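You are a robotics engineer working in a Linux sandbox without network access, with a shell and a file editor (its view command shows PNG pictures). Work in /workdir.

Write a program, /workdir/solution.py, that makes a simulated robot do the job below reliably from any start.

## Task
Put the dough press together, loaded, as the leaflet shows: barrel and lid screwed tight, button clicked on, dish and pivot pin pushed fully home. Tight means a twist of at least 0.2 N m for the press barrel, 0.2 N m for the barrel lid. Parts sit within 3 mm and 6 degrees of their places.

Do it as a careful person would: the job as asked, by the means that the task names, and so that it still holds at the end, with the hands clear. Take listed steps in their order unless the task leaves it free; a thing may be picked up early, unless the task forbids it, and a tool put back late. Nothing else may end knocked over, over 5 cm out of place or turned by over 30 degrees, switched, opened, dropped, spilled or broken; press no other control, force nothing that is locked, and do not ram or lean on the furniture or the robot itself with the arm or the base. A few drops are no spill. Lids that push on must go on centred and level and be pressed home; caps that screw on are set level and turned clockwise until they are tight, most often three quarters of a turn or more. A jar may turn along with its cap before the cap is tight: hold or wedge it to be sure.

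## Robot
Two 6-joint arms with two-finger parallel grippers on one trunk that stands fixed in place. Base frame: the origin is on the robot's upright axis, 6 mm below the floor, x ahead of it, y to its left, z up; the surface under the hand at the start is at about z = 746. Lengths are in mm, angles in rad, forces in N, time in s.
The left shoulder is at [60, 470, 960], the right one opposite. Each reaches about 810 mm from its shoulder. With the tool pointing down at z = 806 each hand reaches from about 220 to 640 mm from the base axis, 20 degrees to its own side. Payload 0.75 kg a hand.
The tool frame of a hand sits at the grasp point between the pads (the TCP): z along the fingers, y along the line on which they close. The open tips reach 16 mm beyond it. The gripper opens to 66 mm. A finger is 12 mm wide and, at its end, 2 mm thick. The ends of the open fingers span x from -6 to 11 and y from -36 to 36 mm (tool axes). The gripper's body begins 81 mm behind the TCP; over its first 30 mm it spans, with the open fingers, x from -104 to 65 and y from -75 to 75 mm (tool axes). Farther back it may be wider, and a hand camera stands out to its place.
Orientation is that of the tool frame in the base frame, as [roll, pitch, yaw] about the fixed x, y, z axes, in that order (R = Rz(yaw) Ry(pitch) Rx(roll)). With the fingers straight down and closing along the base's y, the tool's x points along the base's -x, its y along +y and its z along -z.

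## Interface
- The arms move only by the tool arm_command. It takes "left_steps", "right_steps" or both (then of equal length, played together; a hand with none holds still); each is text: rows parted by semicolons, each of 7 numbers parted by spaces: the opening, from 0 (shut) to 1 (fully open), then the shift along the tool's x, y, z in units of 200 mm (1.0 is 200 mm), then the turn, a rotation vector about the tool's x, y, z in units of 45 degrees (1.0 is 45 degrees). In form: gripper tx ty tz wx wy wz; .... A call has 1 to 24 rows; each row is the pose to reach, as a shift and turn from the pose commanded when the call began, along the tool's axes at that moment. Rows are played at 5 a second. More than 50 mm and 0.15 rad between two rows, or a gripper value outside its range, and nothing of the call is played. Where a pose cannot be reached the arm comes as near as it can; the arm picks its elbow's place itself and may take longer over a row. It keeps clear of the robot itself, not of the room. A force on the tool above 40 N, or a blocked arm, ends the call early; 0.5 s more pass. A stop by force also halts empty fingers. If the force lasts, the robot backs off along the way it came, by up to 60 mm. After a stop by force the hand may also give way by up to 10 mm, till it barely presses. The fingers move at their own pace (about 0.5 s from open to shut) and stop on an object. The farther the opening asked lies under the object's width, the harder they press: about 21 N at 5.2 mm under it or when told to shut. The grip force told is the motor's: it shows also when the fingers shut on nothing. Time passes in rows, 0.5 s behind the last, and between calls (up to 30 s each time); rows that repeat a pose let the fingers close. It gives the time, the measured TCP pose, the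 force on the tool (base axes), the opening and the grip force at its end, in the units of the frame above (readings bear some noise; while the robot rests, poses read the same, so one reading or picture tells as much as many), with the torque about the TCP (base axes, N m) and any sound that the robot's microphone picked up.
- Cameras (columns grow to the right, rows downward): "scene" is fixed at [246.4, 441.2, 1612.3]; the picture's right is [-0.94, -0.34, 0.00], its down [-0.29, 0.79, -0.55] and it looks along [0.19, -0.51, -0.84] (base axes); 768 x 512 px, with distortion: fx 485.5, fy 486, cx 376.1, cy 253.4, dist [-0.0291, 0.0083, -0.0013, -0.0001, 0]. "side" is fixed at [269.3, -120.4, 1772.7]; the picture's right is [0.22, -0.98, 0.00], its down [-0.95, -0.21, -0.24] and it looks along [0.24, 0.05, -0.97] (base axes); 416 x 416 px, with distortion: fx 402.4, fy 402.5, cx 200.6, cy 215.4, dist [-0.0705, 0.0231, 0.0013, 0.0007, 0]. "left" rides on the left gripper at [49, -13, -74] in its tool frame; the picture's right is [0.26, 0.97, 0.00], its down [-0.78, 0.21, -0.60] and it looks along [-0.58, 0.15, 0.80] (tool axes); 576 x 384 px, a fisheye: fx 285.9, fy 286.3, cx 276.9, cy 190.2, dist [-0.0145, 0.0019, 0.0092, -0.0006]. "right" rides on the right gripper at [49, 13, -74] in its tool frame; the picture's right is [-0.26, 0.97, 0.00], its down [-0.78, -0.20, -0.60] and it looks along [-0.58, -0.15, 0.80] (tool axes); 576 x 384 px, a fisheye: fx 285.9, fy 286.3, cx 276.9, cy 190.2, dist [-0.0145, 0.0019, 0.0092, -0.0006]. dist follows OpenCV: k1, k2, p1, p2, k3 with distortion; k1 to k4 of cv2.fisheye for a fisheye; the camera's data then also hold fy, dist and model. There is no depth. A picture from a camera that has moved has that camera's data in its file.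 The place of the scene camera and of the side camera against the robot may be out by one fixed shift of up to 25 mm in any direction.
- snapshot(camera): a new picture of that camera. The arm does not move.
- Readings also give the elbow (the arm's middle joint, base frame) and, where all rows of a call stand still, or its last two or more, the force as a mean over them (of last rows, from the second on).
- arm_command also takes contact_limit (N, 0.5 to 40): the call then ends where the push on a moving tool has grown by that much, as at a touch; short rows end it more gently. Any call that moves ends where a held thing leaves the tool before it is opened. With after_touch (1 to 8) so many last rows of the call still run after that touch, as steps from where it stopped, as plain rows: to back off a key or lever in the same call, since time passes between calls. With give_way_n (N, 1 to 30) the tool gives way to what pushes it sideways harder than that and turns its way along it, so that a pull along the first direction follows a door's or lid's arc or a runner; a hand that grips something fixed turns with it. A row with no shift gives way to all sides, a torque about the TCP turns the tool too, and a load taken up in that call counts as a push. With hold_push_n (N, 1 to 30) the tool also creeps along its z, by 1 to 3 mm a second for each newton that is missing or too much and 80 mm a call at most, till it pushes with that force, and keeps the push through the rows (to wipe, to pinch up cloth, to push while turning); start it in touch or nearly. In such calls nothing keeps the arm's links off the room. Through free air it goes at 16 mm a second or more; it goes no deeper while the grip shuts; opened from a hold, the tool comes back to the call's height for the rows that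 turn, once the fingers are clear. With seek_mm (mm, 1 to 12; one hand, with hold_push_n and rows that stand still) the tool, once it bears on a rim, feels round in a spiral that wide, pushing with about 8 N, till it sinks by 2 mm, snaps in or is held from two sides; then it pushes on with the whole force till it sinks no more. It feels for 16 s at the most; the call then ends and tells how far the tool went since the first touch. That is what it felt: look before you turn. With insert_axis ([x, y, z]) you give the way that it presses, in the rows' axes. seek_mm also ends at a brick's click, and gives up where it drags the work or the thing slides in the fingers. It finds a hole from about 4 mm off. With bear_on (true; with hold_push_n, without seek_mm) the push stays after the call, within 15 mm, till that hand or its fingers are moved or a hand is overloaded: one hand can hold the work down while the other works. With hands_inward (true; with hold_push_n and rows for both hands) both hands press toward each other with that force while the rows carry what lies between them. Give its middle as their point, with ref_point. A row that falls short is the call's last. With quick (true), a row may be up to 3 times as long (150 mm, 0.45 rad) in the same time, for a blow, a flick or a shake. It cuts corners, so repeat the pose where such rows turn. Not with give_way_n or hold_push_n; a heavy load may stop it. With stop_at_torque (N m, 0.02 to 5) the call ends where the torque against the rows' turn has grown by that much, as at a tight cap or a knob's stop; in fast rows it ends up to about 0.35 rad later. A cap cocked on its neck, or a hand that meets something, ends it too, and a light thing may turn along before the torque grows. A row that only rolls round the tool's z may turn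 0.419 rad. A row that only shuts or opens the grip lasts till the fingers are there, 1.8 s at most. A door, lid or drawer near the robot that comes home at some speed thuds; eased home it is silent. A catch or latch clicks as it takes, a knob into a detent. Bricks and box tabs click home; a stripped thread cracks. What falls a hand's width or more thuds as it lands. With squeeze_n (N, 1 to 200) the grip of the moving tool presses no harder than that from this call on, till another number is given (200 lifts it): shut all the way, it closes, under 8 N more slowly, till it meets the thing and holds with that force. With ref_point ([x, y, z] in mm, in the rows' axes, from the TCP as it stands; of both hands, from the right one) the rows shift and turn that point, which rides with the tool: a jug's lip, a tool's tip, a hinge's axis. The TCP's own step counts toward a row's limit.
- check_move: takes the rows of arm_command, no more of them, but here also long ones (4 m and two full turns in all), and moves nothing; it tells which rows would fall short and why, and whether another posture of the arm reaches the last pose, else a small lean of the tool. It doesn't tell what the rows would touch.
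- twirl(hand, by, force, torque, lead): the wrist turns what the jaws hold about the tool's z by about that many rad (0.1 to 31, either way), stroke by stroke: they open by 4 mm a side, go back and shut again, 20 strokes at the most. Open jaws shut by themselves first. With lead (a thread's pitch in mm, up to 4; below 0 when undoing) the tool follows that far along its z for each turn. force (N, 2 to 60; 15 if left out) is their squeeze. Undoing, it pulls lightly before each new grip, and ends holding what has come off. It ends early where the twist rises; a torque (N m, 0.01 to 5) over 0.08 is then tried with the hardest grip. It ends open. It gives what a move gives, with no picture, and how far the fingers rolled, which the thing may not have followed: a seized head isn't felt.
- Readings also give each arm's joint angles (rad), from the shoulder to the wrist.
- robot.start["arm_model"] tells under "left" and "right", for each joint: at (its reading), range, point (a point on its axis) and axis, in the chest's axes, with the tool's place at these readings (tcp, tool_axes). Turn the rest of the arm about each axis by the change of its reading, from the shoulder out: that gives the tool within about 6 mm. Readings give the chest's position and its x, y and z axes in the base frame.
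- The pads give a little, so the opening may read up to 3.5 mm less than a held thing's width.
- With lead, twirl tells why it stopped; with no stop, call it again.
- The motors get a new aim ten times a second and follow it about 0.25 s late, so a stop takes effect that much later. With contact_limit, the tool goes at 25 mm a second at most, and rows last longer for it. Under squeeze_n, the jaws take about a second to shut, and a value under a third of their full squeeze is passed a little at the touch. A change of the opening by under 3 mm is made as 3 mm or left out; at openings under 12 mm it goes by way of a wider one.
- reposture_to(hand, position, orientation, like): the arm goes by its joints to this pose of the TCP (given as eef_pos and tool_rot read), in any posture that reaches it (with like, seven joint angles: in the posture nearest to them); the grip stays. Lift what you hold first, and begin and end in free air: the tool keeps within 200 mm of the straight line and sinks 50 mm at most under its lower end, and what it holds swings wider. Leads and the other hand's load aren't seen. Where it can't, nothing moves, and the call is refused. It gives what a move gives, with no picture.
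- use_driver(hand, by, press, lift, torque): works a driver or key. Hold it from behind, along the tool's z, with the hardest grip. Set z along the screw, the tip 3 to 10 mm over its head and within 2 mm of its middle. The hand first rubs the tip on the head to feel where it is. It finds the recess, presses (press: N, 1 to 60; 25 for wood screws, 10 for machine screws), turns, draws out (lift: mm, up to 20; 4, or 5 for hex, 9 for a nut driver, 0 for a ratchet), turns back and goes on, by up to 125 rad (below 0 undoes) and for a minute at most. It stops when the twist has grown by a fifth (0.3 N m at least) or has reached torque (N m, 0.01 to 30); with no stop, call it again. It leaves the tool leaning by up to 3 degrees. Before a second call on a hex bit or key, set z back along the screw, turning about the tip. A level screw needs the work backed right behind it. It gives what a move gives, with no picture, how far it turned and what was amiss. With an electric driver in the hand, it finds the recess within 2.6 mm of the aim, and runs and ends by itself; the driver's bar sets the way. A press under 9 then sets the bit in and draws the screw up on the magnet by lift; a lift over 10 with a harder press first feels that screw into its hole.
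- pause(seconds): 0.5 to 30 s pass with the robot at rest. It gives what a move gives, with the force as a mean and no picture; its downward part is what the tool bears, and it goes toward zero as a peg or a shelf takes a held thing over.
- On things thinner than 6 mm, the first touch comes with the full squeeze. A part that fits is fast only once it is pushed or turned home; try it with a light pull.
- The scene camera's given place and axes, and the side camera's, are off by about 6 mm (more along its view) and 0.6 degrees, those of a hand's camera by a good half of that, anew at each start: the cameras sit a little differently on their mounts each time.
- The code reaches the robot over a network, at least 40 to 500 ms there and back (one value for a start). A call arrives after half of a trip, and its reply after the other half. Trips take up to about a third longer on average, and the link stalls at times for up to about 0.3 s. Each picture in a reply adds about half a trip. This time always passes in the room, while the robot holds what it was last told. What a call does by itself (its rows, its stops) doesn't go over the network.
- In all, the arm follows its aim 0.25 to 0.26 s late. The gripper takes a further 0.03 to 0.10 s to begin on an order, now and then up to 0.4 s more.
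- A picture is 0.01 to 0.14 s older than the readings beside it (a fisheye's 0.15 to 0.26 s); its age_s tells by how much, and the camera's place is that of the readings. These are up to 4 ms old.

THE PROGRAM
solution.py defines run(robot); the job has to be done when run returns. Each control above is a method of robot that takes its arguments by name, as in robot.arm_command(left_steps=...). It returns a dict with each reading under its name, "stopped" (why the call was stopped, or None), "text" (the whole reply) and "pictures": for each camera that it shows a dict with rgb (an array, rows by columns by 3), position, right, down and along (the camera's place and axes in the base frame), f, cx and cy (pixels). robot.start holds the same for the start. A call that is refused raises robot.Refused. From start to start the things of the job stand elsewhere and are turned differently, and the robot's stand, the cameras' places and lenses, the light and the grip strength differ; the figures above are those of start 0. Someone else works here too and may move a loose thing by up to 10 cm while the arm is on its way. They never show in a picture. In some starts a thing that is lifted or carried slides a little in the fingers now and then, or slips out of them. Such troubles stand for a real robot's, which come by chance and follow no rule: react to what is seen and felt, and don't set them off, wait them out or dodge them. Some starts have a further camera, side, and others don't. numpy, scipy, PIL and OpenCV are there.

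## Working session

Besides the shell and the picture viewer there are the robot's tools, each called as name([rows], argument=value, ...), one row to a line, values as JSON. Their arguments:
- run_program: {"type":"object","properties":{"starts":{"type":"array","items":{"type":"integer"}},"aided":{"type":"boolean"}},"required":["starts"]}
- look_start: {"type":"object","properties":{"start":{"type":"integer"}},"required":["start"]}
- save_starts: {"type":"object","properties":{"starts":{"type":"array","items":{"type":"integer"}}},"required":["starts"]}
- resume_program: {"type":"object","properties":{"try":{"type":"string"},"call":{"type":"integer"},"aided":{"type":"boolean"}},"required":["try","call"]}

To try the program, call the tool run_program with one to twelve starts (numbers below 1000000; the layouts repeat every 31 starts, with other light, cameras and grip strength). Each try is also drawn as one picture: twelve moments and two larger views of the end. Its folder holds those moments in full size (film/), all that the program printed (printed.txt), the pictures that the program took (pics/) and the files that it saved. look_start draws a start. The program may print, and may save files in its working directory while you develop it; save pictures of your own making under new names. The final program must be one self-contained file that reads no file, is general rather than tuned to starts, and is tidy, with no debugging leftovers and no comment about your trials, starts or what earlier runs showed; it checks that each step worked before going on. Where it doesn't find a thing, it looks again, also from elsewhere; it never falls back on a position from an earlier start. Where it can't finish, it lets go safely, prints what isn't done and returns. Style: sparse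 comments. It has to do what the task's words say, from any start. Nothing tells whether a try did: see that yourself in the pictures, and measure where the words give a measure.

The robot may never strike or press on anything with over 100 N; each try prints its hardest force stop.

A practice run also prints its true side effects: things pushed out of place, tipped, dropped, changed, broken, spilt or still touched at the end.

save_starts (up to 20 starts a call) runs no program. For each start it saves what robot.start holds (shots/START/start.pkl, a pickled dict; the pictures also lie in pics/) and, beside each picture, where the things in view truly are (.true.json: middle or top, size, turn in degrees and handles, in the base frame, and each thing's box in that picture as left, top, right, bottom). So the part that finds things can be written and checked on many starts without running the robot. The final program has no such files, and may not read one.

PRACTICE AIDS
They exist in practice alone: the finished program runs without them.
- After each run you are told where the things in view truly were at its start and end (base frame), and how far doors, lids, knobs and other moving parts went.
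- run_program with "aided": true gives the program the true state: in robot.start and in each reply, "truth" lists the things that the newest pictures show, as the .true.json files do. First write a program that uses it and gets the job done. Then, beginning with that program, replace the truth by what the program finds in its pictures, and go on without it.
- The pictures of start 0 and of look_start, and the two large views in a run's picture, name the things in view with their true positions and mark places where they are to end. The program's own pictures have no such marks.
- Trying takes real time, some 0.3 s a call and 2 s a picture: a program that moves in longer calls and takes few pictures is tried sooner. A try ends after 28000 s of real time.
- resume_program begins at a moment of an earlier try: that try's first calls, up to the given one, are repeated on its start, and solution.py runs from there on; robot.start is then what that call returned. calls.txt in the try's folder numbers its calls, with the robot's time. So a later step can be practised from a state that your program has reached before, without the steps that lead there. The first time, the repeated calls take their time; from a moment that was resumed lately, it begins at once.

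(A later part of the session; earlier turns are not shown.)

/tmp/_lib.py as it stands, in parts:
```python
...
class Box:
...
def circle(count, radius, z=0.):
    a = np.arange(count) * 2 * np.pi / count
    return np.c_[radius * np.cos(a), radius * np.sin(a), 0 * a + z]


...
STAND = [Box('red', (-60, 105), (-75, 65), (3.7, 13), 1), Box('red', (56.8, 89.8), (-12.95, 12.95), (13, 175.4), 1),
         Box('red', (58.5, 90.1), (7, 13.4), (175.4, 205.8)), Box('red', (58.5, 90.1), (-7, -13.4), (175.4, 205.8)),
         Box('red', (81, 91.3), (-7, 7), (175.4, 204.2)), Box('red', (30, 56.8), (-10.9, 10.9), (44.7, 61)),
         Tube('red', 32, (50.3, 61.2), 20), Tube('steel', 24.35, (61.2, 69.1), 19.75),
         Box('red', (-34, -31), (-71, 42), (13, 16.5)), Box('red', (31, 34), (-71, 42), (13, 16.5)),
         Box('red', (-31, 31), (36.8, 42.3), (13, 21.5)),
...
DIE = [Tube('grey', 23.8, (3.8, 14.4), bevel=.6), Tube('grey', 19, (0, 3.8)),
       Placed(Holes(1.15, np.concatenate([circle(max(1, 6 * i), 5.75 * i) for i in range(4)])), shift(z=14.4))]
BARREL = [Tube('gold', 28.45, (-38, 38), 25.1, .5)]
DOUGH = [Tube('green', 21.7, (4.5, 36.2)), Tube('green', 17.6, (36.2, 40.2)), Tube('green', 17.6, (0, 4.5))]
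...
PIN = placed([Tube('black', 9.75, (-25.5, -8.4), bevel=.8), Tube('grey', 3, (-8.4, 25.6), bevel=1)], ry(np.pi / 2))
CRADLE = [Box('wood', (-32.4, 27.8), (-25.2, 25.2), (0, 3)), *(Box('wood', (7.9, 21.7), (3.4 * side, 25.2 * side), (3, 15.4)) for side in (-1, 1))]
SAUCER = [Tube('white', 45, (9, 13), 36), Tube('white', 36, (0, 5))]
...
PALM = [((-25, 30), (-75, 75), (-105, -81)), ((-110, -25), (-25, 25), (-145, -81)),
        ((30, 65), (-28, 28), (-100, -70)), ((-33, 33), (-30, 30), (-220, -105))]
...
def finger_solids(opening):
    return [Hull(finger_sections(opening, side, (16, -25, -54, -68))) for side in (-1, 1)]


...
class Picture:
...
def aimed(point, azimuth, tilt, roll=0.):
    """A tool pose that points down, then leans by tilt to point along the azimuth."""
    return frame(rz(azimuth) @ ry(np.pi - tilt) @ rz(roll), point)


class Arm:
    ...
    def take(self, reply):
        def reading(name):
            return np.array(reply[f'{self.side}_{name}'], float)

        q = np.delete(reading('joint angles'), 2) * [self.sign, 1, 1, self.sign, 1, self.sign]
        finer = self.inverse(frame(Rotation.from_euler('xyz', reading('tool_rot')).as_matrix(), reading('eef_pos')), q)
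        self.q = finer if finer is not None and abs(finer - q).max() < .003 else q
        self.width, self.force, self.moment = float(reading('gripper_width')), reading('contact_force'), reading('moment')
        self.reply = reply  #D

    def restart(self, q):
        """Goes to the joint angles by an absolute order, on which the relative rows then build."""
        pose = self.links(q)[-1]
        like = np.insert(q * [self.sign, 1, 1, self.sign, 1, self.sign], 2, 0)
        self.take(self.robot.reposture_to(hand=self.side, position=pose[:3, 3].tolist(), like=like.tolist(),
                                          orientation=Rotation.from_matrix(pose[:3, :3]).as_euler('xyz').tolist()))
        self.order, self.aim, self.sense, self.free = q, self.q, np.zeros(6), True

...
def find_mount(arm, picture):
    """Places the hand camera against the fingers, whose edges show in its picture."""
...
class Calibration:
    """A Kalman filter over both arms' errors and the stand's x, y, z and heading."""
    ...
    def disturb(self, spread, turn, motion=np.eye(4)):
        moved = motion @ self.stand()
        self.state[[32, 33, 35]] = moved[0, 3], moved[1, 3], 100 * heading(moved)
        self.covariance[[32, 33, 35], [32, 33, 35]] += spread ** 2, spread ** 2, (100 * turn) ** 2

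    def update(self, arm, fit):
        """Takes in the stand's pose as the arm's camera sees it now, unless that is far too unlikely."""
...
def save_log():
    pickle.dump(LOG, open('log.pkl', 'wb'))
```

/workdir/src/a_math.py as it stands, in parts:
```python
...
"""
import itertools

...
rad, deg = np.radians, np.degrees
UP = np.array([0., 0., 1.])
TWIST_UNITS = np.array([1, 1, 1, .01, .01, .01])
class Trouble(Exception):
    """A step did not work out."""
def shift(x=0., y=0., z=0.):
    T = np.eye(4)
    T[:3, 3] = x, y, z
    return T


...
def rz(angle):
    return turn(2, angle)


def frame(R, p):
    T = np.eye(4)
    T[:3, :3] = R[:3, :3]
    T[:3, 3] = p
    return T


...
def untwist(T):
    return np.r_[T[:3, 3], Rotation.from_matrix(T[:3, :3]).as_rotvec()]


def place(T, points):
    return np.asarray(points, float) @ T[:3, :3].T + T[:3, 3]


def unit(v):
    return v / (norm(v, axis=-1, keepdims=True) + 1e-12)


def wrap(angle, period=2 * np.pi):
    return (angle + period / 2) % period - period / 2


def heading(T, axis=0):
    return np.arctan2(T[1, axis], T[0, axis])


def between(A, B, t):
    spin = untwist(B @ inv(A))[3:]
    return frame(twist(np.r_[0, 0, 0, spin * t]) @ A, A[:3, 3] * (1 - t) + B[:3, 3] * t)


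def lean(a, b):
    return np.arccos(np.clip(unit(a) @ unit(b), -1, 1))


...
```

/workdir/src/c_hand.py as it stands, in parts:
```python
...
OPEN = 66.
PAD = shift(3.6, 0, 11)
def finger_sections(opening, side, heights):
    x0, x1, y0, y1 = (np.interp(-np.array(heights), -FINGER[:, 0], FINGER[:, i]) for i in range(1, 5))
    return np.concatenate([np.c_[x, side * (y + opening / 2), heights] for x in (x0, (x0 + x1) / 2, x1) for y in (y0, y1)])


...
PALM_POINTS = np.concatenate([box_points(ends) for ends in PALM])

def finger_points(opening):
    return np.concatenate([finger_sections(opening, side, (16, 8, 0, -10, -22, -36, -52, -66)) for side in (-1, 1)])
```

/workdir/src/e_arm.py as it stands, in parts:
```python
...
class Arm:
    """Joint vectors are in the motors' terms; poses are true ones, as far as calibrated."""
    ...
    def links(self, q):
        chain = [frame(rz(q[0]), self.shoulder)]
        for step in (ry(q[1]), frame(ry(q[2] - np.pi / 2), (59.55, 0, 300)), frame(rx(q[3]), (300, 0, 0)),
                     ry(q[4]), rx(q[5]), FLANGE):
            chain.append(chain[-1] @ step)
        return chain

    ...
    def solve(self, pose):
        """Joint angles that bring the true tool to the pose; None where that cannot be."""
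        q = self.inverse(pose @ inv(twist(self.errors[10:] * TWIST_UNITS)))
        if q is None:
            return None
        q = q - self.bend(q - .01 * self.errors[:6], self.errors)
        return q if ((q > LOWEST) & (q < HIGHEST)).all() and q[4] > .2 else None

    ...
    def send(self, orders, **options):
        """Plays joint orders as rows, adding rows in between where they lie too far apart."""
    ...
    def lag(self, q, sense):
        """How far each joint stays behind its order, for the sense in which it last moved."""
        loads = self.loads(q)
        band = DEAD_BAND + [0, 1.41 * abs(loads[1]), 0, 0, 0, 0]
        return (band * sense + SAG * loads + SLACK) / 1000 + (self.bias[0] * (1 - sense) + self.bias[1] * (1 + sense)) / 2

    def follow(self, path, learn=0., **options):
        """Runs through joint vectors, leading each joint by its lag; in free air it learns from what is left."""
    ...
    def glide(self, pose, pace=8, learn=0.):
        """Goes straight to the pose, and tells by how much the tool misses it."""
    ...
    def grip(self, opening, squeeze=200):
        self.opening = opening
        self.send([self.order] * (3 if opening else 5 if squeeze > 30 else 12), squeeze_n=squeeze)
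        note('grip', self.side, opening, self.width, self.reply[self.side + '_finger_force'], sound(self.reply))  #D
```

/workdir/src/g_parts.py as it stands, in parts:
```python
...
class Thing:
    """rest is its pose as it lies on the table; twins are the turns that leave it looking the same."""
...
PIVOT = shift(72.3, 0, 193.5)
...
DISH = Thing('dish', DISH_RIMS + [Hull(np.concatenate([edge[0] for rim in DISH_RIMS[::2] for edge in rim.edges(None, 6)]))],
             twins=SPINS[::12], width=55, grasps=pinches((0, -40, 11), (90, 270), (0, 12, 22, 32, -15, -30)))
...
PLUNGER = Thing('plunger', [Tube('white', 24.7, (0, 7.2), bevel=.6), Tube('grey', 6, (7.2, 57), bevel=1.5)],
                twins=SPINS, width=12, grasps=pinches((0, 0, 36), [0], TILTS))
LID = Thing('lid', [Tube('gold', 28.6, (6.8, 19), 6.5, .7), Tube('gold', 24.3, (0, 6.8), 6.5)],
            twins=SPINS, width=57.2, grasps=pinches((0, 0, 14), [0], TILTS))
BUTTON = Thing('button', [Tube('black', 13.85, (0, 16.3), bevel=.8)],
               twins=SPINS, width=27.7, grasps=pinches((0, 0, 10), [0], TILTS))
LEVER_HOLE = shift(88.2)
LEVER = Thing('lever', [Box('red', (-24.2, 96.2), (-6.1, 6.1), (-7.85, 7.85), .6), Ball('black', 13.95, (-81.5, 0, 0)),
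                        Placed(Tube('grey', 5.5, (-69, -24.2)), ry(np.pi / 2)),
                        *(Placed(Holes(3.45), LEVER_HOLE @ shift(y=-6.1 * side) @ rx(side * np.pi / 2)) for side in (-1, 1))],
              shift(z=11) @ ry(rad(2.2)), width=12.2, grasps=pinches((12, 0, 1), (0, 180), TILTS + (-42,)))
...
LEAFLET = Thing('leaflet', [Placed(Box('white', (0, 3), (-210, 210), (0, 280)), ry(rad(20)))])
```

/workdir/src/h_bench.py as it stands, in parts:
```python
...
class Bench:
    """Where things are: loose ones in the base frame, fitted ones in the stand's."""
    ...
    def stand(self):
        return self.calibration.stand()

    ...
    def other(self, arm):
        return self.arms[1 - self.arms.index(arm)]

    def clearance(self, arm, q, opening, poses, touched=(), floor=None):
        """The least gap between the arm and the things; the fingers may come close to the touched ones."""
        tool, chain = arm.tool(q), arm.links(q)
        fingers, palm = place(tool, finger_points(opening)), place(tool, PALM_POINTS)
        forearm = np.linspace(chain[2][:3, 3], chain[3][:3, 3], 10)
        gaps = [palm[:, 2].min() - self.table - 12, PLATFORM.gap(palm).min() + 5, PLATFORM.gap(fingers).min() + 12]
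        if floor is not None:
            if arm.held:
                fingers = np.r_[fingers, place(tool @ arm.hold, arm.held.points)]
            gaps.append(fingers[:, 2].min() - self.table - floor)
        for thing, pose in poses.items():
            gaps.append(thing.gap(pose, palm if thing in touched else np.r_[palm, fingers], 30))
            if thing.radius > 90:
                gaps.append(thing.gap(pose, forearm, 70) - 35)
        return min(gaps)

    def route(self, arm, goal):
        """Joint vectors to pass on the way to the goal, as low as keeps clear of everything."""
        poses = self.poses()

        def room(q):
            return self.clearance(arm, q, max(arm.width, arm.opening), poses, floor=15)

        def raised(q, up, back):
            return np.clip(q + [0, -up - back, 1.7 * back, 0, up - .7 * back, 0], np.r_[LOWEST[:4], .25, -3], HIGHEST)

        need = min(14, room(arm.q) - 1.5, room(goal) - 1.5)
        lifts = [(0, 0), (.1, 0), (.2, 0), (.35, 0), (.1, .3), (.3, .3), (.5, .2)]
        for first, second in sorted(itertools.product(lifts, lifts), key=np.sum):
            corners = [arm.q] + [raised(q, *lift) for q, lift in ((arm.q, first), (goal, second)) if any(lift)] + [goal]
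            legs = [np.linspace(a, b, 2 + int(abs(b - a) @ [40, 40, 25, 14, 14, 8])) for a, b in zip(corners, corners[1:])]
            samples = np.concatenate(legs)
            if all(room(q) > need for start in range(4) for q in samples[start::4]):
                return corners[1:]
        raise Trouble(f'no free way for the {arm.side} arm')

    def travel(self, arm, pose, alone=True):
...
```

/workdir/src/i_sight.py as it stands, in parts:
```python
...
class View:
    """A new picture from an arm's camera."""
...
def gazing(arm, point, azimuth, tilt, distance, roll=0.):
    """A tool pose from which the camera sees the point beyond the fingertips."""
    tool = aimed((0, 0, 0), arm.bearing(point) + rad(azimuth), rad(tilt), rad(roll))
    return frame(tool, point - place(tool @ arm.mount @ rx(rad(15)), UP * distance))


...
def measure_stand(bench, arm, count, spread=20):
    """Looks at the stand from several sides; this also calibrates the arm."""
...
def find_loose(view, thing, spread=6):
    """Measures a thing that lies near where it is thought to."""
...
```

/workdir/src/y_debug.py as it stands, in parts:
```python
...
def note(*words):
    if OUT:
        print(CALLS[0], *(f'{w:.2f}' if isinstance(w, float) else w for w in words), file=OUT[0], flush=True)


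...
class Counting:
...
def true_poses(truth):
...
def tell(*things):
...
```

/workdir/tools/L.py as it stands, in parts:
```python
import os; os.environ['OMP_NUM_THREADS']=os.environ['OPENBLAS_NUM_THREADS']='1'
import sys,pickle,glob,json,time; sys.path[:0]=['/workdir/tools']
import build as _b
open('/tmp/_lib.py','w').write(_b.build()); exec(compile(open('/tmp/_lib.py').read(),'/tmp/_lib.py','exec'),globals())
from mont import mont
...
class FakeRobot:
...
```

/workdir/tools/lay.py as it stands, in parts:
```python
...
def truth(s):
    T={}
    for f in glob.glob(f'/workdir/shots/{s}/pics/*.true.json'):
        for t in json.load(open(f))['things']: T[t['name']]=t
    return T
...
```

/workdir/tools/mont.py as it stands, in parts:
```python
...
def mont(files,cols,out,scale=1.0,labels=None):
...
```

```bash
cd /workdir && cat > src/j_handling.py <<'E'
# ---------------------------------------------------------------- picking up and setting down

HOVER = 45


def above(tool, height=HOVER):
    """The tool pose raised along its pads."""
    return shift(*unit(UP - tool[:3, 1] * tool[2, 1]) * height) @ tool


def strain(arm, tool):
    """How awkward the pose is for the arm; infinite without a margin to its limits."""
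    q = arm.solve(tool)
    if q is None or q[2] < .58 or q[4] < .28 or abs(q[5]) > 2.85:
        return np.inf
    over = np.maximum([.95 - q[2], .6 - q[4], abs(q[3]) - .8, abs(q[5]) - 2.3], 0)
    return lean(tool[:3, 2], -UP) ** 2 + 8 * tool[2, 1] ** 2 + over ** 2 @ [6, 5, 1, 2] + .05 * abs(q[5])


def best_tool(bench, arm, thing, grasp, poses, way=None):
    """The cheapest tool pose for the grasp, with the thing in any of the poses; way gives further poses to pass."""
    obstacles, options, best = bench.poses([thing]), [], (np.inf, None)
    for pose in poses:
        tool = pose @ grasp
        if tool[2, 2] < -.4 and abs(tool[2, 1]) < .55 and norm(tool[:3, 3] - 200 * tool[:3, 2] - arm.shoulder) < 605:
            tools = [tool] + (way(tool) if way else [above(tool)])
            options.append((max(strain(arm, each) for each in tools), tools, pose))
    for cost, tools, pose in sorted(options, key=lambda option: option[0]):
        if cost >= best[0]:
            break
        touched = [thing, *bench.fitted] + {DOUGH: [SAUCER], PIN: [CRADLE]}.get(thing, [])
        gap = min(bench.clearance(arm, arm.solve(each), thing.opening, {**obstacles, thing: pose}, touched, tips=not way) for each in tools)
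        cost += 2 * max(1 - gap / 16, 0) ** 2
        if gap > 3 and cost < best[0]:
            best = cost, tools[0]
    return best


def grips(bench, thing, pose):
    """All ways to take the thing at the pose, as cost, arm, grasp and tool pose."""
    found = []
    for arm, (grasp, extra) in itertools.product(bench.arms, thing.grasps):
        cost, tool = best_tool(bench, arm, thing, grasp, [pose @ twin for twin in thing.twins])
        if tool is not None:
            found.append((cost + extra, arm, grasp, tool))
    return sorted(found, key=lambda grip: grip[0])


def pick(bench, thing, arm, grasp, tool):
    """Looks closely, grips and lifts."""
    planned = bench.loose[thing]
    arm.opening = OPEN
    bench.travel(arm, above(tool))
    if not find_loose(View(bench, arm), thing):
        raise Trouble(f'the {thing.name} is not where it was')
    pose = bench.loose[thing]
    tool = (shift(*pose[:3, 3] - planned[:3, 3]) if thing.twins is SPINS else pose @ inv(planned)) @ tool
    arm.opening = thing.opening
    arm.glide(above(tool, HOVER - 8), 4, .6)
    arm.glide(above(tool, 8), 8, .6)
    arm.glide(tool, 4, .1)
    arm.grip(0, thing.squeeze)
    if abs(arm.width - thing.width) > 5:
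        release(bench, arm, thing)
        raise Trouble(f'the grip missed the {thing.name}')
    arm.held, arm.hold = thing, inv(grasp)
    if thing is DIE:
        arm.hold = arm.hold @ rz(heading(inv(tool @ arm.hold) @ pose))
    del bench.loose[thing]
    arm.glide(above(tool), 10, .5)
    View(bench, arm).find_held()


def release(bench, arm, thing, height=HOVER):
    """Eases off, opens and draws back."""
    arm.relax()
    arm.grip(min(OPEN, max(thing.opening, arm.width + 8)))
    arm.held = None
    for reach in (height, .6 * height, .3 * height):
        if arm.solve(above(arm.tool(), reach)) is not None:
            return arm.glide(above(arm.tool(), reach), 10, .3)


def footprint_gap(thing, pose, points):
    """How far the points lie from the thing, seen from above."""
    planes = ConvexHull(place(pose, thing.points)[:, :2]).equations
    return (points[..., :2] @ planes[:, :2].T + planes[:, 2]).max(-1)


def free_spots(bench, thing, rest, zones):
    """Poses on the table, with the room around each, where the thing keeps clear of the others and of the zones."""
    grid = np.array(list(itertools.product(range(250, 620, 15), range(-300, 400, 15), [bench.table])))
    spots = []
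    for spin in SPINS[::2] if thing.radius > 50 else SPINS[:1]:
        corners = place(spin @ rest, thing.points)
        points = grid[:, None] + corners[np.unique((corners[:, :2] / 10).round(), axis=0, return_index=True)[1]]
        room = np.min([footprint_gap(*each, points).min(1) for each in [*bench.poses([thing, STAND]).items(), *zones]], axis=0)
        inside = (points[..., :2] @ bench.ground[:, :2].T + bench.ground[:, 2]).max((1, 2)) < 10
        spots += [(shift(*middle) @ spin @ rest, gap) for middle, gap in zip(grid[inside], room[inside]) if gap > 14]
    return spots


def set_aside(bench, thing, zones, towards, useful=None):
    """Moves a thing to a free spot near a point, from which it can be taken up again."""
    rest = shift(z=38) if thing is BARREL else thing.rest
    spots = free_spots(bench, thing, rest, zones)
    spots.sort(key=lambda spot: norm(spot[0][:2, 3] - towards) + 5 * max(38 - spot[1], 0))
    takes, tried = grips(bench, thing, bench.loose[thing]), []
    for spot, _ in spots:
        if len(tried) > 150 or any(norm(spot[:3, 3] - each[:3, 3]) < 28 and np.allclose(spot[:3, :3], each[:3, :3]) for each in tried):
            continue
        tried.append(spot)
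        plans = []
        for cost, arm, grasp, tool in takes[:10]:
            more, goal = best_tool(bench, arm, thing, grasp, [spot @ twin for twin in thing.twins])
            if goal is not None:
                plans.append((cost + more, arm, grasp, tool, goal))
        if plans and any(useful is None or useful(*grip[1:3]) for grip in grips(bench, thing, spot)):
            _, arm, grasp, tool, goal = min(plans, key=lambda plan: plan[0])
            note('ASIDE', thing.name, arm.side, tool[:3, 3], '->', spot[:3, 3], 'tried', len(tried))  #D
            pick(bench, thing, arm, grasp, tool)
            return set_down(bench, arm, goal @ inv(grasp))
    raise Trouble(f'no place to move the {thing.name} to')


def carrying(arm, pose):
    """The tool pose that brings the held thing to the pose."""
    return pose @ inv(arm.hold)


def set_down(bench, arm, pose):
    thing = arm.held
    if thing is DIE:
        pose = pose @ rz(heading(arm.grasp @ arm.hold))
    tool = carrying(arm, pose)
    bench.travel(arm, shift(z=HOVER) @ tool)
    arm.glide(shift(z=8) @ tool, 10, .6)
    for depth in (3, 6, 9):
        if arm.glide(shift(z=-depth) @ tool, 3)[2] > 1.5:
            break
    bench.loose[thing] = pose
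    release(bench, arm, thing)
E
cat > src/k_stand.py <<'E'
# ---------------------------------------------------------------- bringing the stand within reach of both hands

WORK_PLACE = np.array([385., 50., 0.])
STAND_MIDDLE = shift(25, -5)
LANE = Thing('dish lane', [Box('none', (-30, 30), (-140, -75), (0, 20))])


def stand_is_placed(bench):
    miss = np.r_[bench.stand[:2, 3], deg(heading(bench.stand))] - WORK_PLACE
    return (abs(miss) < [18, 25, 12]).all()


def in_the_way(bench, zones, margin):
    poses = bench.poses([STAND])
    return [thing for thing, pose in poses.items()
            if min(footprint_gap(*zone, place(pose, thing.points)).min() for zone in zones) < margin]


def stand_path(bench):
    """Poses along which to slide the stand: to a spot with room to turn it, and from there to its place."""
    start, options = bench.stand @ STAND_MIDDLE, []
    for aside in (0, 15, -15):
        end = shift(WORK_PLACE[0], WORK_PLACE[1] + aside, bench.table) @ rz(rad(WORK_PLACE[2])) @ STAND_MIDDLE
        turning = abs(wrap(heading(end) - heading(start)))
        for spot in [start[:3, 3]] + [end[:3, 3] + (x, y, 0) for x in (0, 25) for y in (0, 25, 50, 80, -30)]:
            corners, path = [start, frame(start, spot), frame(end, spot), end], [bench.stand]
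            for a, b in zip(corners, corners[1:]):
                count = round(norm(untwist(inv(a) @ b) / TWIST_UNITS) / 12)
                path += [between(a, b, (i + 1) / count) @ inv(STAND_MIDDLE) for i in range(count)]
            zones = [(STAND, pose) for pose in path[:2:-2] + path[-1:]] + [(LANE, path[-1])]
            near, hit = in_the_way(bench, zones, 20), in_the_way(bench, zones[:-1], 5)
            reach = min(norm(spot[:2] - arm.shoulder[:2]) for arm in bench.arms)
            cost = (len(near) + 20 * sum(not thing.grasps for thing in hit) + len(path) / 10 + abs(aside) / 30
                    + turning * (max(reach - 530, 0) / 60 + max(390 - spot[0], 0) / 20))
            options.append((cost, path, zones))
    return min(options, key=lambda option: option[0])[1:]


def drag(bench, path):
    """Takes the stand by its column and slides it as far along the path as one grip allows."""
    obstacles, options = bench.poses(), []
    for arm, (grasp, extra), skew in itertools.product(bench.arms, STAND.grasps, (0, -20, 20)):
        grasp = shift(73.5) @ rz(rad(skew)) @ shift(-73.5) @ grasp
        tool = path[0] @ grasp
        if strain(arm, tool) + strain(arm, above(tool, 70)) < np.inf and bench.clearance(arm, arm.solve(tool), OPEN, obstacles) > 4:
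            costs = list(itertools.takewhile(np.isfinite, (strain(arm, shift(z=40) @ pose @ grasp) for pose in path)))
            left = len(path) - len(costs)
            options.append((np.mean(costs) + extra + abs(skew) / 20 + left / 5 + (left > 0), arm, grasp, len(costs)))
    if not options:
        raise Trouble('the stand is out of reach')
    _, arm, grasp, count = min(options, key=lambda option: option[0])
    note('DRAG', arm.side, 'tilt', deg(lean(grasp[:3, 2], -UP)), grasp[:3, 1], count, 'of', len(path), path[count - 1][:3, 3], deg(heading(path[count - 1])))  #D
    arm.opening = OPEN
    bench.travel(arm, above(path[0] @ grasp, 70))
    fit = View(bench, arm).find_press((4, 4, 4, 1, 1, 2))
    if fit.score < .4:
        raise Trouble('the stand is not where it was')
    arm.glide(path[0] @ grasp, 10, .3)
    arm.grip(0)
    try:
        arm.follow([arm.solve(shift(z=2) @ pose @ grasp) for pose in path[:count]])
        note('dragged', arm.tool()[:3, 3] - (path[count - 1] @ grasp)[:3, 3], arm.width, arm.force, arm.moment)  #D
        tell(STAND)  #D
    finally:
        bench.calibration.disturb(15, .3, arm.tool() @ inv(path[0] @ grasp))
        release(bench, arm, BARREL, 70)
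    tell(STAND)  #D
    if not measure_stand(bench, arm, 2):
        raise Trouble('the stand is not where it was put')


def place_stand(bench):
    for _ in range(6):
        if stand_is_placed(bench):
            return
        path, zones = stand_path(bench)
        for thing in in_the_way(bench, zones, 20):
            if thing.grasps and thing not in (DOUGH, PIN):
                set_aside(bench, thing, zones + [(STAND, path[0])], bench.loose[thing][:2, 3])
        drag(bench, path)
    raise Trouble('the stand did not come to its place')
E
python3 - <<'E'
s=open('/workdir/src/h_bench.py').read()
s=s.replace("touched=(), floor=None):","touched=(), floor=None, tips=True):").replace("place(tool, finger_points(opening))","place(tool, finger_points(opening, tips))")
open('/workdir/src/h_bench.py','w').write(s)
s=open('/workdir/src/c_hand.py').read()
s=s.replace('''def finger_points(opening):
    return np.concatenate([finger_sections(opening, side, (16, 8, 0, -10, -22, -36, -52, -66)) for side in (-1, 1)])''','''@functools.lru_cache(64)
def finger_points(opening, tips=True):
    heights = (16, 8, 0) * tips + (-10, -22, -36, -52, -66)
    return np.concatenate([finger_sections(opening, side, heights) for side in (-1, 1)])''')
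open('/workdir/src/c_hand.py','w').write(s)
s=open('/workdir/src/a_math.py').read().replace("import itertools","import functools\nimport itertools");open('/workdir/src/a_math.py','w').write(s)
s=open('/workdir/src/e_arm.py').read()
s+='''
    def relax(self):
        """Takes back whatever the arm pushes or pulls with."""
        self.aim, self.free = self.q, True
        self.send([self.q + self.lag(self.q, self.sense * .6)])
'''
open('/workdir/src/e_arm.py','w').write(s)
s=open('/workdir/src/j_handling.py').read().replace("arm.held, arm.hold = thing, inv(grasp)","arm.held, arm.hold, arm.grasp = thing, inv(grasp), grasp");open('/workdir/src/j_handling.py','w').write(s)
E
cat > dev/fake.py <<'E'
import sys; sys.path.insert(0,'/workdir/tools')
import L
from L import *
CLOCK=[0.]
def _send(self,orders,**o):
    last=self.order
    for q in orders:
        d=untwist(inv(self.links(last)[-1])@self.links(q)[-1]); CLOCK[0]+=.2*max(1,np.ceil(norm(d[:3])/47),np.ceil(norm(d[3:])/.145)); last=q
    CLOCK[0]+=.8
    self.order=orders[-1]; self.q=self.aim
    if self.opening: self.width=self.opening
    elif not self.held:
        p=(self.tool()@PAD)[:3,3][None]; P=B[0].poses()
        t=min((t for t in P if t.width),key=lambda t:t.gap(P[t],p)); self.width=t.width
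def _restart(self,q): self.q=self.aim=self.order=q
class FF:
    score=1.;count=100
class FV:
    def __init__(s,bench,arm): s.bench,s.arm=bench,arm; CLOCK[0]+=.8; PICS[0]+=1
    def find(s,shape,pose,*a,**k): f=FF(); f.world=pose; return f
    def find_press(s,*a,**k): return s.find(0,s.bench.stand)
    def find_held(s,*a,**k): return FF()
B=[None]; PICS=[0]
Arm.send=_send; Arm.restart=_restart; L.View=FV; Calibration.update=lambda *a:True
def fake(n,out=None,jit=None):
    b=Bench(FakeRobot(n)); B[0]=b; CLOCK[0]=0; PICS[0]=0
    P=true_poses(truth(n))
    if jit is not None: P={k:jit@v for k,v in P.items()}
    b.calibration=Calibration(b.arms,P.pop(STAND)); b.loose=P
    b.ground=ConvexHull(np.concatenate([place(p,t.points)[:,:2] for t,p in b.poses([LEAFLET]).items()])).equations
    OUT[:]=[out] if out else []
    return b
E
cat > /tmp/a.py <<'E'
import sys; sys.path.insert(0,'/workdir/dev')
from fake import *
import io
print(len(PALM_POINTS),[len(t.points) for t in NAMES])
for n in range(int(sys.argv[1]),31,2):
    o=io.StringIO(); b=fake(n,o); t=time.time()
    bad=[th.name for th in b.loose if th.grasps and not grips(b,th,b.loose[th])]
    try: place_stand(b); r='ok'
    except Trouble as e: r=str(e)
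    print(n,r,bad,'%.0fs sim %.0f'%(time.time()-t,CLOCK[0]),' '.join(l.split()[2]+('(%s)'%l.split()[4] if 'DRAG' in l else '') for l in o.getvalue().split('\n') if 'ASIDE' in l or 'DRAG' in l),flush=True)
E
python3 /tmp/a.py 0 > /tmp/o0 2>&1 & sleep 1; python3 /tmp/a.py 1 > /tmp/o1 2>&1; wait; cat /tmp/o0 /tmp/o1
```

```text
354 [407, 94, 129, 78, 80, 52, 76, 28, 130, 44, 64, 118, 226]
0 ok [] 3s sim 115 die barrel lid right(42.00)
2 ok ['barrel', 'lever'] 2s sim 86 die plunger left(42.00)
4 ok ['barrel', 'lever'] 3s sim 84 plunger button left(12.00)
6 ok [] 4s sim 116 die barrel plunger right(42.00)
8 ok [] 4s sim 118 barrel plunger left(22.00) left(12.00)
10 ok [] 3s sim 91 dish barrel left(42.00)
12 ok [] 4s sim 58 lid left(12.00)
14 ok ['lever'] 2s sim 65 barrel right(32.00)
16 ok [] 2s sim 25 left(22.00)
18 ok ['barrel', 'lever'] 1s sim 25 left(22.00)
20 ok [] 3s sim 113 barrel plunger button left(50.00)
22 ok [] 3s sim 89 barrel plunger left(12.00)
24 ok [] 2s sim 30 left(12.00)
26 ok [] 4s sim 115 die button left(12.00) left(12.00)
28 ok [] 3s sim 123 plunger lid lever left(12.00)
30 ok [] 4s sim 86 dish left(22.00) left(12.00)
354 [407, 94, 129, 78, 80, 52, 76, 28, 130, 44, 64, 118, 226]
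1 ok [] 3s sim 85 plunger lever left(12.00)
3 ok ['lever'] 3s sim 119 plunger lid button left(42.00)
5 ok [] 2s sim 27 left(12.00)
7 ok ['lever'] 3s sim 89 barrel lid right(42.00)
9 ok [] 3s sim 54 left(0.00) left(12.00)
11 ok [] 4s sim 114 dish die plunger right(32.00)
13 ok ['lever'] 4s sim 113 dish die plunger right(42.00)
15 ok ['lever'] 3s sim 113 barrel lid button left(32.00)
17 ok [] 4s sim 138 die plunger lid left(32.00) left(12.00)
19 ok [] 4s sim 115 dish die plunger left(22.00)
21 ok [] 4s sim 114 barrel lid lever left(22.00)
23 ok [] 2s sim 58 plunger left(42.00)
25 ok [] 2s sim 58 barrel left(50.00)
27 ok [] 1s sim 24 left(42.00)
29 ok [] 4s sim 136 die plunger lid button left(22.00)
```

```bash
cd /workdir && cat >> src/g_parts.py <<'E'
HAND = Thing('hand', [Box('none', *ends) for ends in PALM] + finger_solids(30))
E
python3 - <<'E'
s=open('/workdir/src/h_bench.py').read()
s=s.replace("        for thing, pose in poses.items():\n            gaps","        for thing, pose in [*poses.items(), (HAND, self.other(arm).pose)]:\n            gaps")
open('/workdir/src/h_bench.py','w').write(s)
s=open('/workdir/src/e_arm.py').read()
s=s.replace("        self.reply = reply  #D","        self.pose = self.tool()\n        self.reply = reply  #D")
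open('/workdir/src/e_arm.py','w').write(s)
s=open('/workdir/dev/fake.py').read()
s=s.replace("self.q=self.aim\n","self.q=self.aim; self.pose=self.tool()\n").replace("self.q=self.aim=self.order=q","self.q=self.aim=self.order=q; self.pose=self.tool()")
open('/workdir/dev/fake.py','w').write(s)
E
cat > src/l_steps.py <<'E'
# ---------------------------------------------------------------- the steps of the leaflet

SEATS = {DISH: shift(0, -19.8, 13), DIE: shift(z=65.3), BARREL: shift(z=99.2), DOUGH: shift(z=79.7), PLUNGER: shift(z=119.7),
         LID: shift(z=130.3), BUTTON: shift(z=169.3), LEVER: PIVOT @ inv(LEVER_HOLE), PIN: PIVOT @ rz(np.pi / 2) @ shift(-5)}


def fetch(bench, thing, way):
    """Picks the thing up with a grasp that suits its seat, setting it aside first if there is none.

    Gives the arm and the seat, turned as suits that arm. way gives the tool poses that lead to the seated one.
    """
    seats, known = [bench.stand @ SEATS[thing] @ twin for twin in thing.twins], {}

    def placing(arm, grasp):
        key = arm, grasp.tobytes()
        if key not in known:
            known[key] = best_tool(bench, arm, thing, grasp, seats, way)
        return known[key]

    for _ in range(3):
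        plans = [(cost + 2 * placing(arm, grasp)[0], arm, grasp, tool) for cost, arm, grasp, tool in grips(bench, thing, bench.loose[thing])]
        cost, arm, grasp, tool = min(plans, key=lambda plan: plan[0], default=[np.inf] * 4)
        if cost < np.inf:
            note('FETCH', thing.name, arm.side, 'tilt', deg(np.arctan2(grasp[2, 0], -grasp[2, 2])), 'cost', cost)  #D
            pick(bench, thing, arm, grasp, tool)
            return arm, inv(bench.stand) @ placing(arm, grasp)[1] @ inv(grasp)
        set_aside(bench, thing, [(STAND, bench.stand), (LANE, bench.stand)], (340, 0), lambda *grip: placing(*grip)[0] < np.inf)
    raise Trouble(f'no way to bring the {thing.name} to its place')


def sight(bench, arm, wide=True):
    """Measures the held thing and the press in one picture; gives the stand's pose as this arm must take it here."""
    view = View(bench, arm)
    view.find_held()
    fit = view.find_press((1.5, 1.5, 1.5, .35, .35, .35), wide)
    return fit.world if fit.score > .4 else bench.stand


def line_up(bench, arm, seat, entry):
    """Brings the held thing to rest just over where it first meets the press; gives the seated tool pose."""
    bench.travel(arm, shift(z=entry + 30) @ carrying(arm, bench.stand @ seat))
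    arm.glide(shift(z=entry + 14) @ carrying(arm, bench.stand @ seat), 6, .6)
    for height in (9, 4):
        tool = carrying(arm, sight(bench, arm) @ seat)
        arm.glide(shift(z=entry + height) @ tool, 2, .6)
    arm.glide(shift(z=entry + 2) @ tool, 2, .6)
    return tool


def from_above(entry):
    return lambda tool: [shift(z=entry + 30) @ tool]
E
cat > dev/t_asm.py <<'E'
import os, glob as _g


def peek(bench, arm, point=(0, 0, 120), tilt=62, dist=230):
    o = bench.other(arm)
    for d, az in ((dist, 0), (dist, 20), (dist, -20), (dist + 50, 0), (dist + 100, 0)):
        T = gazing(o, place(bench.stand, point), az, tilt, d); q = o.solve(T)
        if q is not None and bench.clearance(o, q, OPEN, bench.poses(), floor=20) > 22:
            o.opening = OPEN
            if abs(q - o.q).max() > .05: bench.travel(o, T, alone=False)
            return View(bench, o)


def checkpoint(bench, step):
    names = lambda d: {t.name: p for t, p in d.items()}
    arms = [{k: (v.name if k == 'held' and v else v) for k, v in vars(a).items() if k not in ('robot', 'reply')} for a in bench.arms]
    t = max(a.reply['t'] for a in bench.arms)
    pickle.dump(dict(step=step, calls=CALLS[0], key=np.r_[bench.left.q, bench.right.q], t=t, arms=arms, loose=names(bench.loose), fitted=names(bench.fitted), ground=bench.ground,
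                     state=bench.calibration.state, cov=bench.calibration.covariance), open(f'cp_{CALLS[0]}_{step}.pkl', 'wb'))
    note('CHECKPOINT', step, t); save_log()


def begin(robot):
    robot = Counting(robot)
    if robot.start['t'] > 1:
        robot.start.setdefault('pictures', {})
        for s in ('left', 'right'):
            robot.start['pictures'][s] = pickle.load(open('/workdir/shots/0/start.pkl', 'rb'))['pictures'][s]
        bench = Bench(robot); key = np.r_[bench.left.q, bench.right.q]
        cp = min((pickle.load(open(f, 'rb')) for f in _g.glob('/workdir/runs/*/cp_*.pkl')), key=lambda c: 100 * abs(c['key'] - key).max() + abs(c['t'] - robot.start['t']))
        note('RESUME', cp['step'], cp['t'], robot.start['t'], abs(cp['key'] - key).max() * 1000)
        by = {t.name: t for t in NAMES}; CALLS[0] = cp['calls']
        for a, d in zip(bench.arms, cp['arms']):
            vars(a).update(d); a.held = a.held and by[a.held]
        bench.loose, bench.fitted = ({by[k]: v for k, v in cp[w].items()} for w in ('loose', 'fitted'))
        bench.calibration = Calibration(bench.arms, np.eye(4)); bench.calibration.state, bench.calibration.covariance, bench.ground = cp['state'], cp['cov'], cp['ground']
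        return bench, cp['step']
    bench = Bench(robot)
    for a in bench.arms:
        note('mount', find_mount(a, Picture(robot.start['pictures'][a.side])))
    for a in bench.arms[::-1]:
        a.restart(a.solve(aimed((340, -a.sign * 440, 1060), 0, 0)))
    robot.snapshot(camera='scene')
    P = true_poses(TRUTH); bench.calibration = Calibration(bench.arms, P.pop(STAND)); bench.loose = P
    bench.ground = ConvexHull(np.concatenate([place(p, t.points)[:, :2] for t, p in bench.poses([LEAFLET]).items()])).equations
    for a in bench.arms:
        note('views', measure_stand(bench, a, 5))
    return bench, 'start'


def refresh(bench):
    P = true_poses(TRUTH); D = bench.stand @ inv(P[STAND])
    for t in list(bench.loose) + [LEAFLET] * (LEAFLET in P):
        if t not in bench.loose or norm((P[t] - bench.loose[t])[:2, 3]) > 15:
            note('MOVED', t.name); bench.loose[t] = P[t]


def drive(robot, steps):
    bench, done = begin(robot); names = ['start'] + [s.__name__ for s in steps]
    try:
        for s in steps[names.index(done):]:
            note('=====', s.__name__); refresh(bench); s(bench)
            bench.left.send([bench.left.order]); checkpoint(bench, s.__name__)
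    except Exception as e:
        import traceback; note(traceback.format_exc()); print('FAILED', s.__name__, repr(e))
    save_log()
E
cat > dev/t1.py <<'E'
def dish(bench):
    back = bench.stand[:3, 1]
    arm, seat = fetch(bench, DISH, lambda tool: [shift(*UP * up - 80 * back) @ tool for up in (5, 40)])
    bench.travel(arm, carrying(arm, bench.stand @ shift(0, -80, 40) @ seat))
    arm.glide(carrying(arm, bench.stand @ shift(0, -80, 12) @ seat), 8, .6)
    S = sight(bench, arm)
    arm.glide(carrying(arm, S @ shift(0, -70, 7) @ seat), 4, .6)
    S = sight(bench, arm); tell(DISH)
    for y, z in ((-60, 1), (-40, 1), (-20, 1), (-10, 1), (-3, 1), (0, 1), (3, 1), (6, 1)):
        arm.glide(carrying(arm, S @ shift(0, y, z) @ seat), 4); tell(DISH)
    sight(bench, arm); peek(bench, arm, (0, 0, 30), 50)
    release(bench, arm, DISH); tell(DISH, STAND)
    bench.fitted[DISH] = SEATS[DISH]


def vertical(bench, thing, entry, depths, z):
    arm, seat = fetch(bench, thing, from_above(entry))
    tool = line_up(bench, arm, seat, entry); tell(thing)
    peek(bench, arm, (0, 0, z))
    for d in depths:
        miss = arm.glide(shift(z=d) @ tool, 2); tell(thing)
        if miss[2] > 3.5: break
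    sight(bench, arm); peek(bench, arm, (0, 0, z))
    release(bench, arm, thing); tell(thing, STAND)
    bench.fitted[thing] = SEATS[thing]
    peek(bench, arm, (0, 0, z))


def die(bench): vertical(bench, DIE, 4, (3, 1, -1, -3, -5), 70)
def barrel(bench): vertical(bench, BARREL, 18.5, (17, 14, 11, 8, 5, 2, -1, -4), 90)


def run(robot): drive(robot, [place_stand, dish, die, barrel])
E
cat > tools/build.py <<'E'
import sys,glob,re
def build(final=False,tail=()):
    out=[]
    for f in sorted(glob.glob('/workdir/src/*.py')):
        if final and f.split('/')[-1].startswith('y_'): continue
        s=open(f).read().rstrip('\n')
        if final: s='\n'.join(l for l in s.split('\n') if not l.endswith('#D'))
        out.append(s)
    out+=[open(t).read() for t in tail]
    return '\n\n\n'.join(out).rstrip('\n')+'\n'
if __name__=='__main__':
    a=sys.argv[1:]; src=build('final' in a,[x for x in a if x.endswith('.py')]); compile(src,'solution.py','exec')
    open('/workdir/solution.py','w').write(src); print(len(src.split('\n')),'lines')
E
sed -i "s#open('/tmp/_lib.py','w').write(_b.build()); exec(compile(open('/tmp/_lib.py').read(),'/tmp/_lib.py','exec'),globals())#_s=_b.build(); open('/tmp/_lib.py','w').write(_s); exec(compile(_s,'/tmp/_lib.py','exec'),globals())#" tools/L.py
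cat > /tmp/a.py <<'E'
import sys; sys.path.insert(0,'/workdir/dev')
from fake import *
import io
exec(open('/workdir/dev/t_asm.py').read()+open('/workdir/dev/t1.py').read(),vars(L))
for n in range(int(sys.argv[1]),31,2):
    o=io.StringIO(); b=fake(n,o); t=time.time()
    try:
        for s in (place_stand,L.dish,L.die,L.barrel): s(b)
        for th,e in((DOUGH,58),(PLUNGER,18),(LID,46),(BUTTON,8),(LEVER,20)): L.vertical(b,th,e,(0,),100)
        r='ok'
    except Trouble as e: r=str(e)
    print(n,r,'%.0fs sim %.0f'%(time.time()-t,CLOCK[0]),' '.join('~'*('ASIDE' in l)+l.split()[2]+('(%s%.0f)'%(l.split()[3][0],float(l.split()[5])) if 'FETCH' in l else '') for l in o.getvalue().split('DRAG')[-1].split('\n') if 'ASIDE' in l or 'FETCH' in l),flush=True)
E
python3 /tmp/a.py 0 > /tmp/o0 2>&1 & python3 /tmp/a.py 1 > /tmp/o1 2>&1; wait; cat /tmp/o0 /tmp/o1
```

```text
0 no place to move the dish to 5s sim 115 
2 no place to move the dish to 8s sim 86 
4 no place to move the dish to 9s sim 84 
6 no place to move the dish to 5s sim 115 
8 no free way for the left arm 5s sim 133 ~dish
10 no free way for the left arm 9s sim 185 dish(r-12) ~die ~die
12 no place to move the dish to 5s sim 58 
14 no place to move the dish to 3s sim 65 
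16 no place to move the dish to 11s sim 50 ~dish
18 no place to move the dish to 8s sim 25 
20 no place to move the dish to 5s sim 118 
22 no place to move the dish to 6s sim 117 ~dish
24 no place to move the dish to 2s sim 30 
26 a pose is beyond the right arm 8s sim 224 ~dish ~dish dish(r-0) die(r-22)
28 no place to move the lever to 2s sim 62 ~plunger ~lid
30 no way to bring the die to its place 9s sim 219 dish(r-22) ~die ~die ~die
1 no place to move the dish to 13s sim 113 ~dish
3 no place to move the dish to 9s sim 119 
5 no place to move the dish to 8s sim 57 ~dish
7 no place to move the dish to 6s sim 89 
9 no place to move the dish to 8s sim 54 
11 a pose is beyond the left arm 6s sim 244 dish(r-0) die(r-22) ~barrel barrel(l-32)
13 no free way for the right arm 5s sim 160 ~dish dish(r30)
15 no place to move the dish to 8s sim 113 
17 no place to move the dish to 8s sim 138 
19 no way to bring the plunger to its place 13s sim 401 dish(r-0) die(l-50) barrel(l35) dough(l-12) ~plunger ~plunger ~plunger
21 no place to move the dish to 9s sim 114 
23 no free way for the left arm 4s sim 94 ~dish ~dish
25 no place to move the dish to 4s sim 58 
27 no place to move the dish to 5s sim 54 ~dish
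29 a pose is beyond the left arm 2s sim 48 ~die ~plunger
```

```bash
cd /workdir && python3 - <<'E'
s=open('/workdir/src/h_bench.py').read()
s=s.replace("in [*poses.items(), (HAND, self.other(arm).pose)]:","in poses.items():").replace("        poses = self.poses()\n\n        def room","        poses = {**self.poses(), HAND: self.other(arm).tool()}\n\n        def room")
open('/workdir/src/h_bench.py','w').write(s)
s=open('/workdir/src/e_arm.py').read()
s=s.replace("        self.pose = self.tool()\n","")
open('/workdir/src/e_arm.py','w').write(s)
s=open('/workdir/dev/t_asm.py').read().replace("OPEN, bench.poses(), floor=20)","OPEN, {**bench.poses(), HAND: arm.tool()}, floor=20)");open('/workdir/dev/t_asm.py','w').write(s)
E
cat >> dev/fake.py <<'E'
def top(b,label='',sc=.55):
    im=np.full((int(620*sc),int(1000*sc),3),255,np.uint8); f=lambda P:np.c_[(520-P[:,1])*sc,(790-P[:,0])*sc].astype(np.int32)
    g=np.array([(x,y) for x in range(170,790,10) for y in range(-480,520,10)])
    for u in f(g[(g@b.ground[:,:2].T+b.ground[:,2]).max(1)<0]): cv2.circle(im,tuple(int(v) for v in u),3,(230,230,230),-1)
    for t,p in b.poses().items():
        P=f(place(p,t.points)); cv2.polylines(im,[cv2.convexHull(P)],True,(0,0,200) if t is STAND else (0,0,0),1); cv2.putText(im,t.name[:3],tuple(int(v) for v in P.mean(0)-[10,0]),0,.35,(200,0,0))
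    for a in b.arms:
        cv2.polylines(im,[f(np.array([T[:3,3] for T in a.links(a.q)]))],False,(0,150,0),1)
    cv2.putText(im,label,(5,12),0,.45,(0,0,0)); return im
E
cat > dev/plan_all.py <<'E'
import sys; sys.path.insert(0,'/workdir/dev')
from fake import *
import io,traceback
from multiprocessing import Pool
exec(open('/workdir/dev/t_asm.py').read()+open('/workdir/dev/t1.py').read(),vars(L)); L.peek=lambda *a:0
def one(n):
    o=io.StringIO(); b=fake(n,o); t=time.time()
    try:
        for s in (place_stand,L.dish,L.die,L.barrel): s(b)
        for th,e in((DOUGH,58),(PLUNGER,18),(LID,46),(BUTTON,8),(LEVER,20)): L.vertical(b,th,e,(0,),100)
        r='ok'
    except Trouble as e: r=str(e)+' @'+'>'.join(f.name for f in traceback.extract_tb(e.__traceback__)[1:])
    print(n,r,'%.0fs sim %.0f'%(time.time()-t,CLOCK[0]),' '.join('~'*('ASIDE' in l)+l.split()[2]+('(%s%.0f)'%(l.split()[3][0],float(l.split()[5])) if 'FETCH' in l else '') for l in o.getvalue().split('DRAG')[-1].split('\n') if 'ASIDE' in l or 'FETCH' in l),flush=True)
    return None if r=='ok' else top(b,f'{n} {r}')
with Pool(2) as p: I=[i for i in p.map(one,[int(a) for a in sys.argv[1:]] or range(31),1) if i is not None]
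if I: mont(I[:9],3,'/workdir/v/m.png')
E
python3 dev/plan_all.py | sort -n
```

```text
0 no place to move the dish to @dish>fetch>set_aside 5s sim 115 
1 ok 7s sim 422 ~dish dish(r-22) die(l15) barrel(l-55) dough(l-12) plunger(l-0) lid(l-22) button(r-22) lever(r-42)
2 no place to move the dish to @dish>fetch>set_aside 8s sim 86 
3 no place to move the dish to @dish>fetch>set_aside 10s sim 119 
4 no place to move the dish to @dish>fetch>set_aside 9s sim 84 
5 ok 6s sim 407 ~dish dish(r-0) die(l15) barrel(l45) dough(l-12) plunger(l-0) lid(r-22) button(l-12) ~lever lever(l-0)
6 no place to move the dish to @dish>fetch>set_aside 5s sim 116 
7 no place to move the dish to @dish>fetch>set_aside 7s sim 89 
8 no free way for the left arm @dish>fetch>set_aside>set_down>travel>route 5s sim 130 ~dish
9 no place to move the dish to @dish>fetch>set_aside 8s sim 54 
10 a pose is beyond the left arm @barrel>vertical>fetch>pick>glide 4s sim 181 dish(r-12) die(l15) barrel(l-0)
11 ok 8s sim 455 dish(r-0) die(l15) barrel(l55) dough(l-12) plunger(l-0) lid(r-22) button(r-22) ~lever lever(l-0)
12 no place to move the dish to @dish>fetch>set_aside 5s sim 58 
13 no free way for the right arm @dish>travel>route 5s sim 160 ~dish dish(r-32)
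14 no place to move the dish to @dish>fetch>set_aside 3s sim 65 
15 no place to move the dish to @dish>fetch>set_aside 8s sim 113 
16 ok 6s sim 409 ~dish dish(r-22) die(l15) barrel(l45) dough(l-12) plunger(l-12) lid(r-22) button(l-12) ~lever lever(l15)
17 no place to move the dish to @dish>fetch>set_aside 8s sim 138 
18 no place to move the dish to @dish>fetch>set_aside 8s sim 25 
19 ok 6s sim 463 dish(r-0) die(l15) barrel(l35) dough(l-12) plunger(r-22) lid(r-22) button(r-22) ~lever lever(l15)
20 no place to move the dish to @dish>fetch>set_aside 5s sim 113 
21 no place to move the dish to @dish>fetch>set_aside 9s sim 114 
22 a pose is beyond the left arm @barrel>vertical>fetch>pick>glide 4s sim 204 ~dish dish(r-0) die(l15) barrel(l-0)
23 ok 6s sim 425 ~dish dish(r30) die(l15) barrel(l-55) dough(l-12) plunger(l-0) lid(r-22) button(r-22) ~lever lever(l-32)
24 no place to move the dish to @dish>fetch>set_aside 3s sim 30 
25 no place to move the dish to @dish>fetch>set_aside 4s sim 58 
26 ok 9s sim 492 ~dish dish(r-12) die(l15) barrel(l35) dough(l-12) plunger(r-22) lid(r-32) button(l-12) ~lever lever(l15)
27 ok 5s sim 402 ~dish dish(r-0) die(r-32) barrel(l45) dough(l-12) plunger(l-0) lid(r-22) button(l-12) ~lever lever(l15)
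28 ok 7s sim 464 ~dish dish(r-12) die(l-22) barrel(l45) dough(l-12) plunger(l-0) lid(r-32) button(r-22) lever(l15)
29 a pose is beyond the right arm @die>vertical>line_up>travel 5s sim 219 ~dish dish(r-0) die(r-22)
30 ok 7s sim 423 dish(r-22) die(l15) barrel(l35) dough(l-12) plunger(r-22) lid(r-32) button(r-32) ~lever lever(l-42)
```

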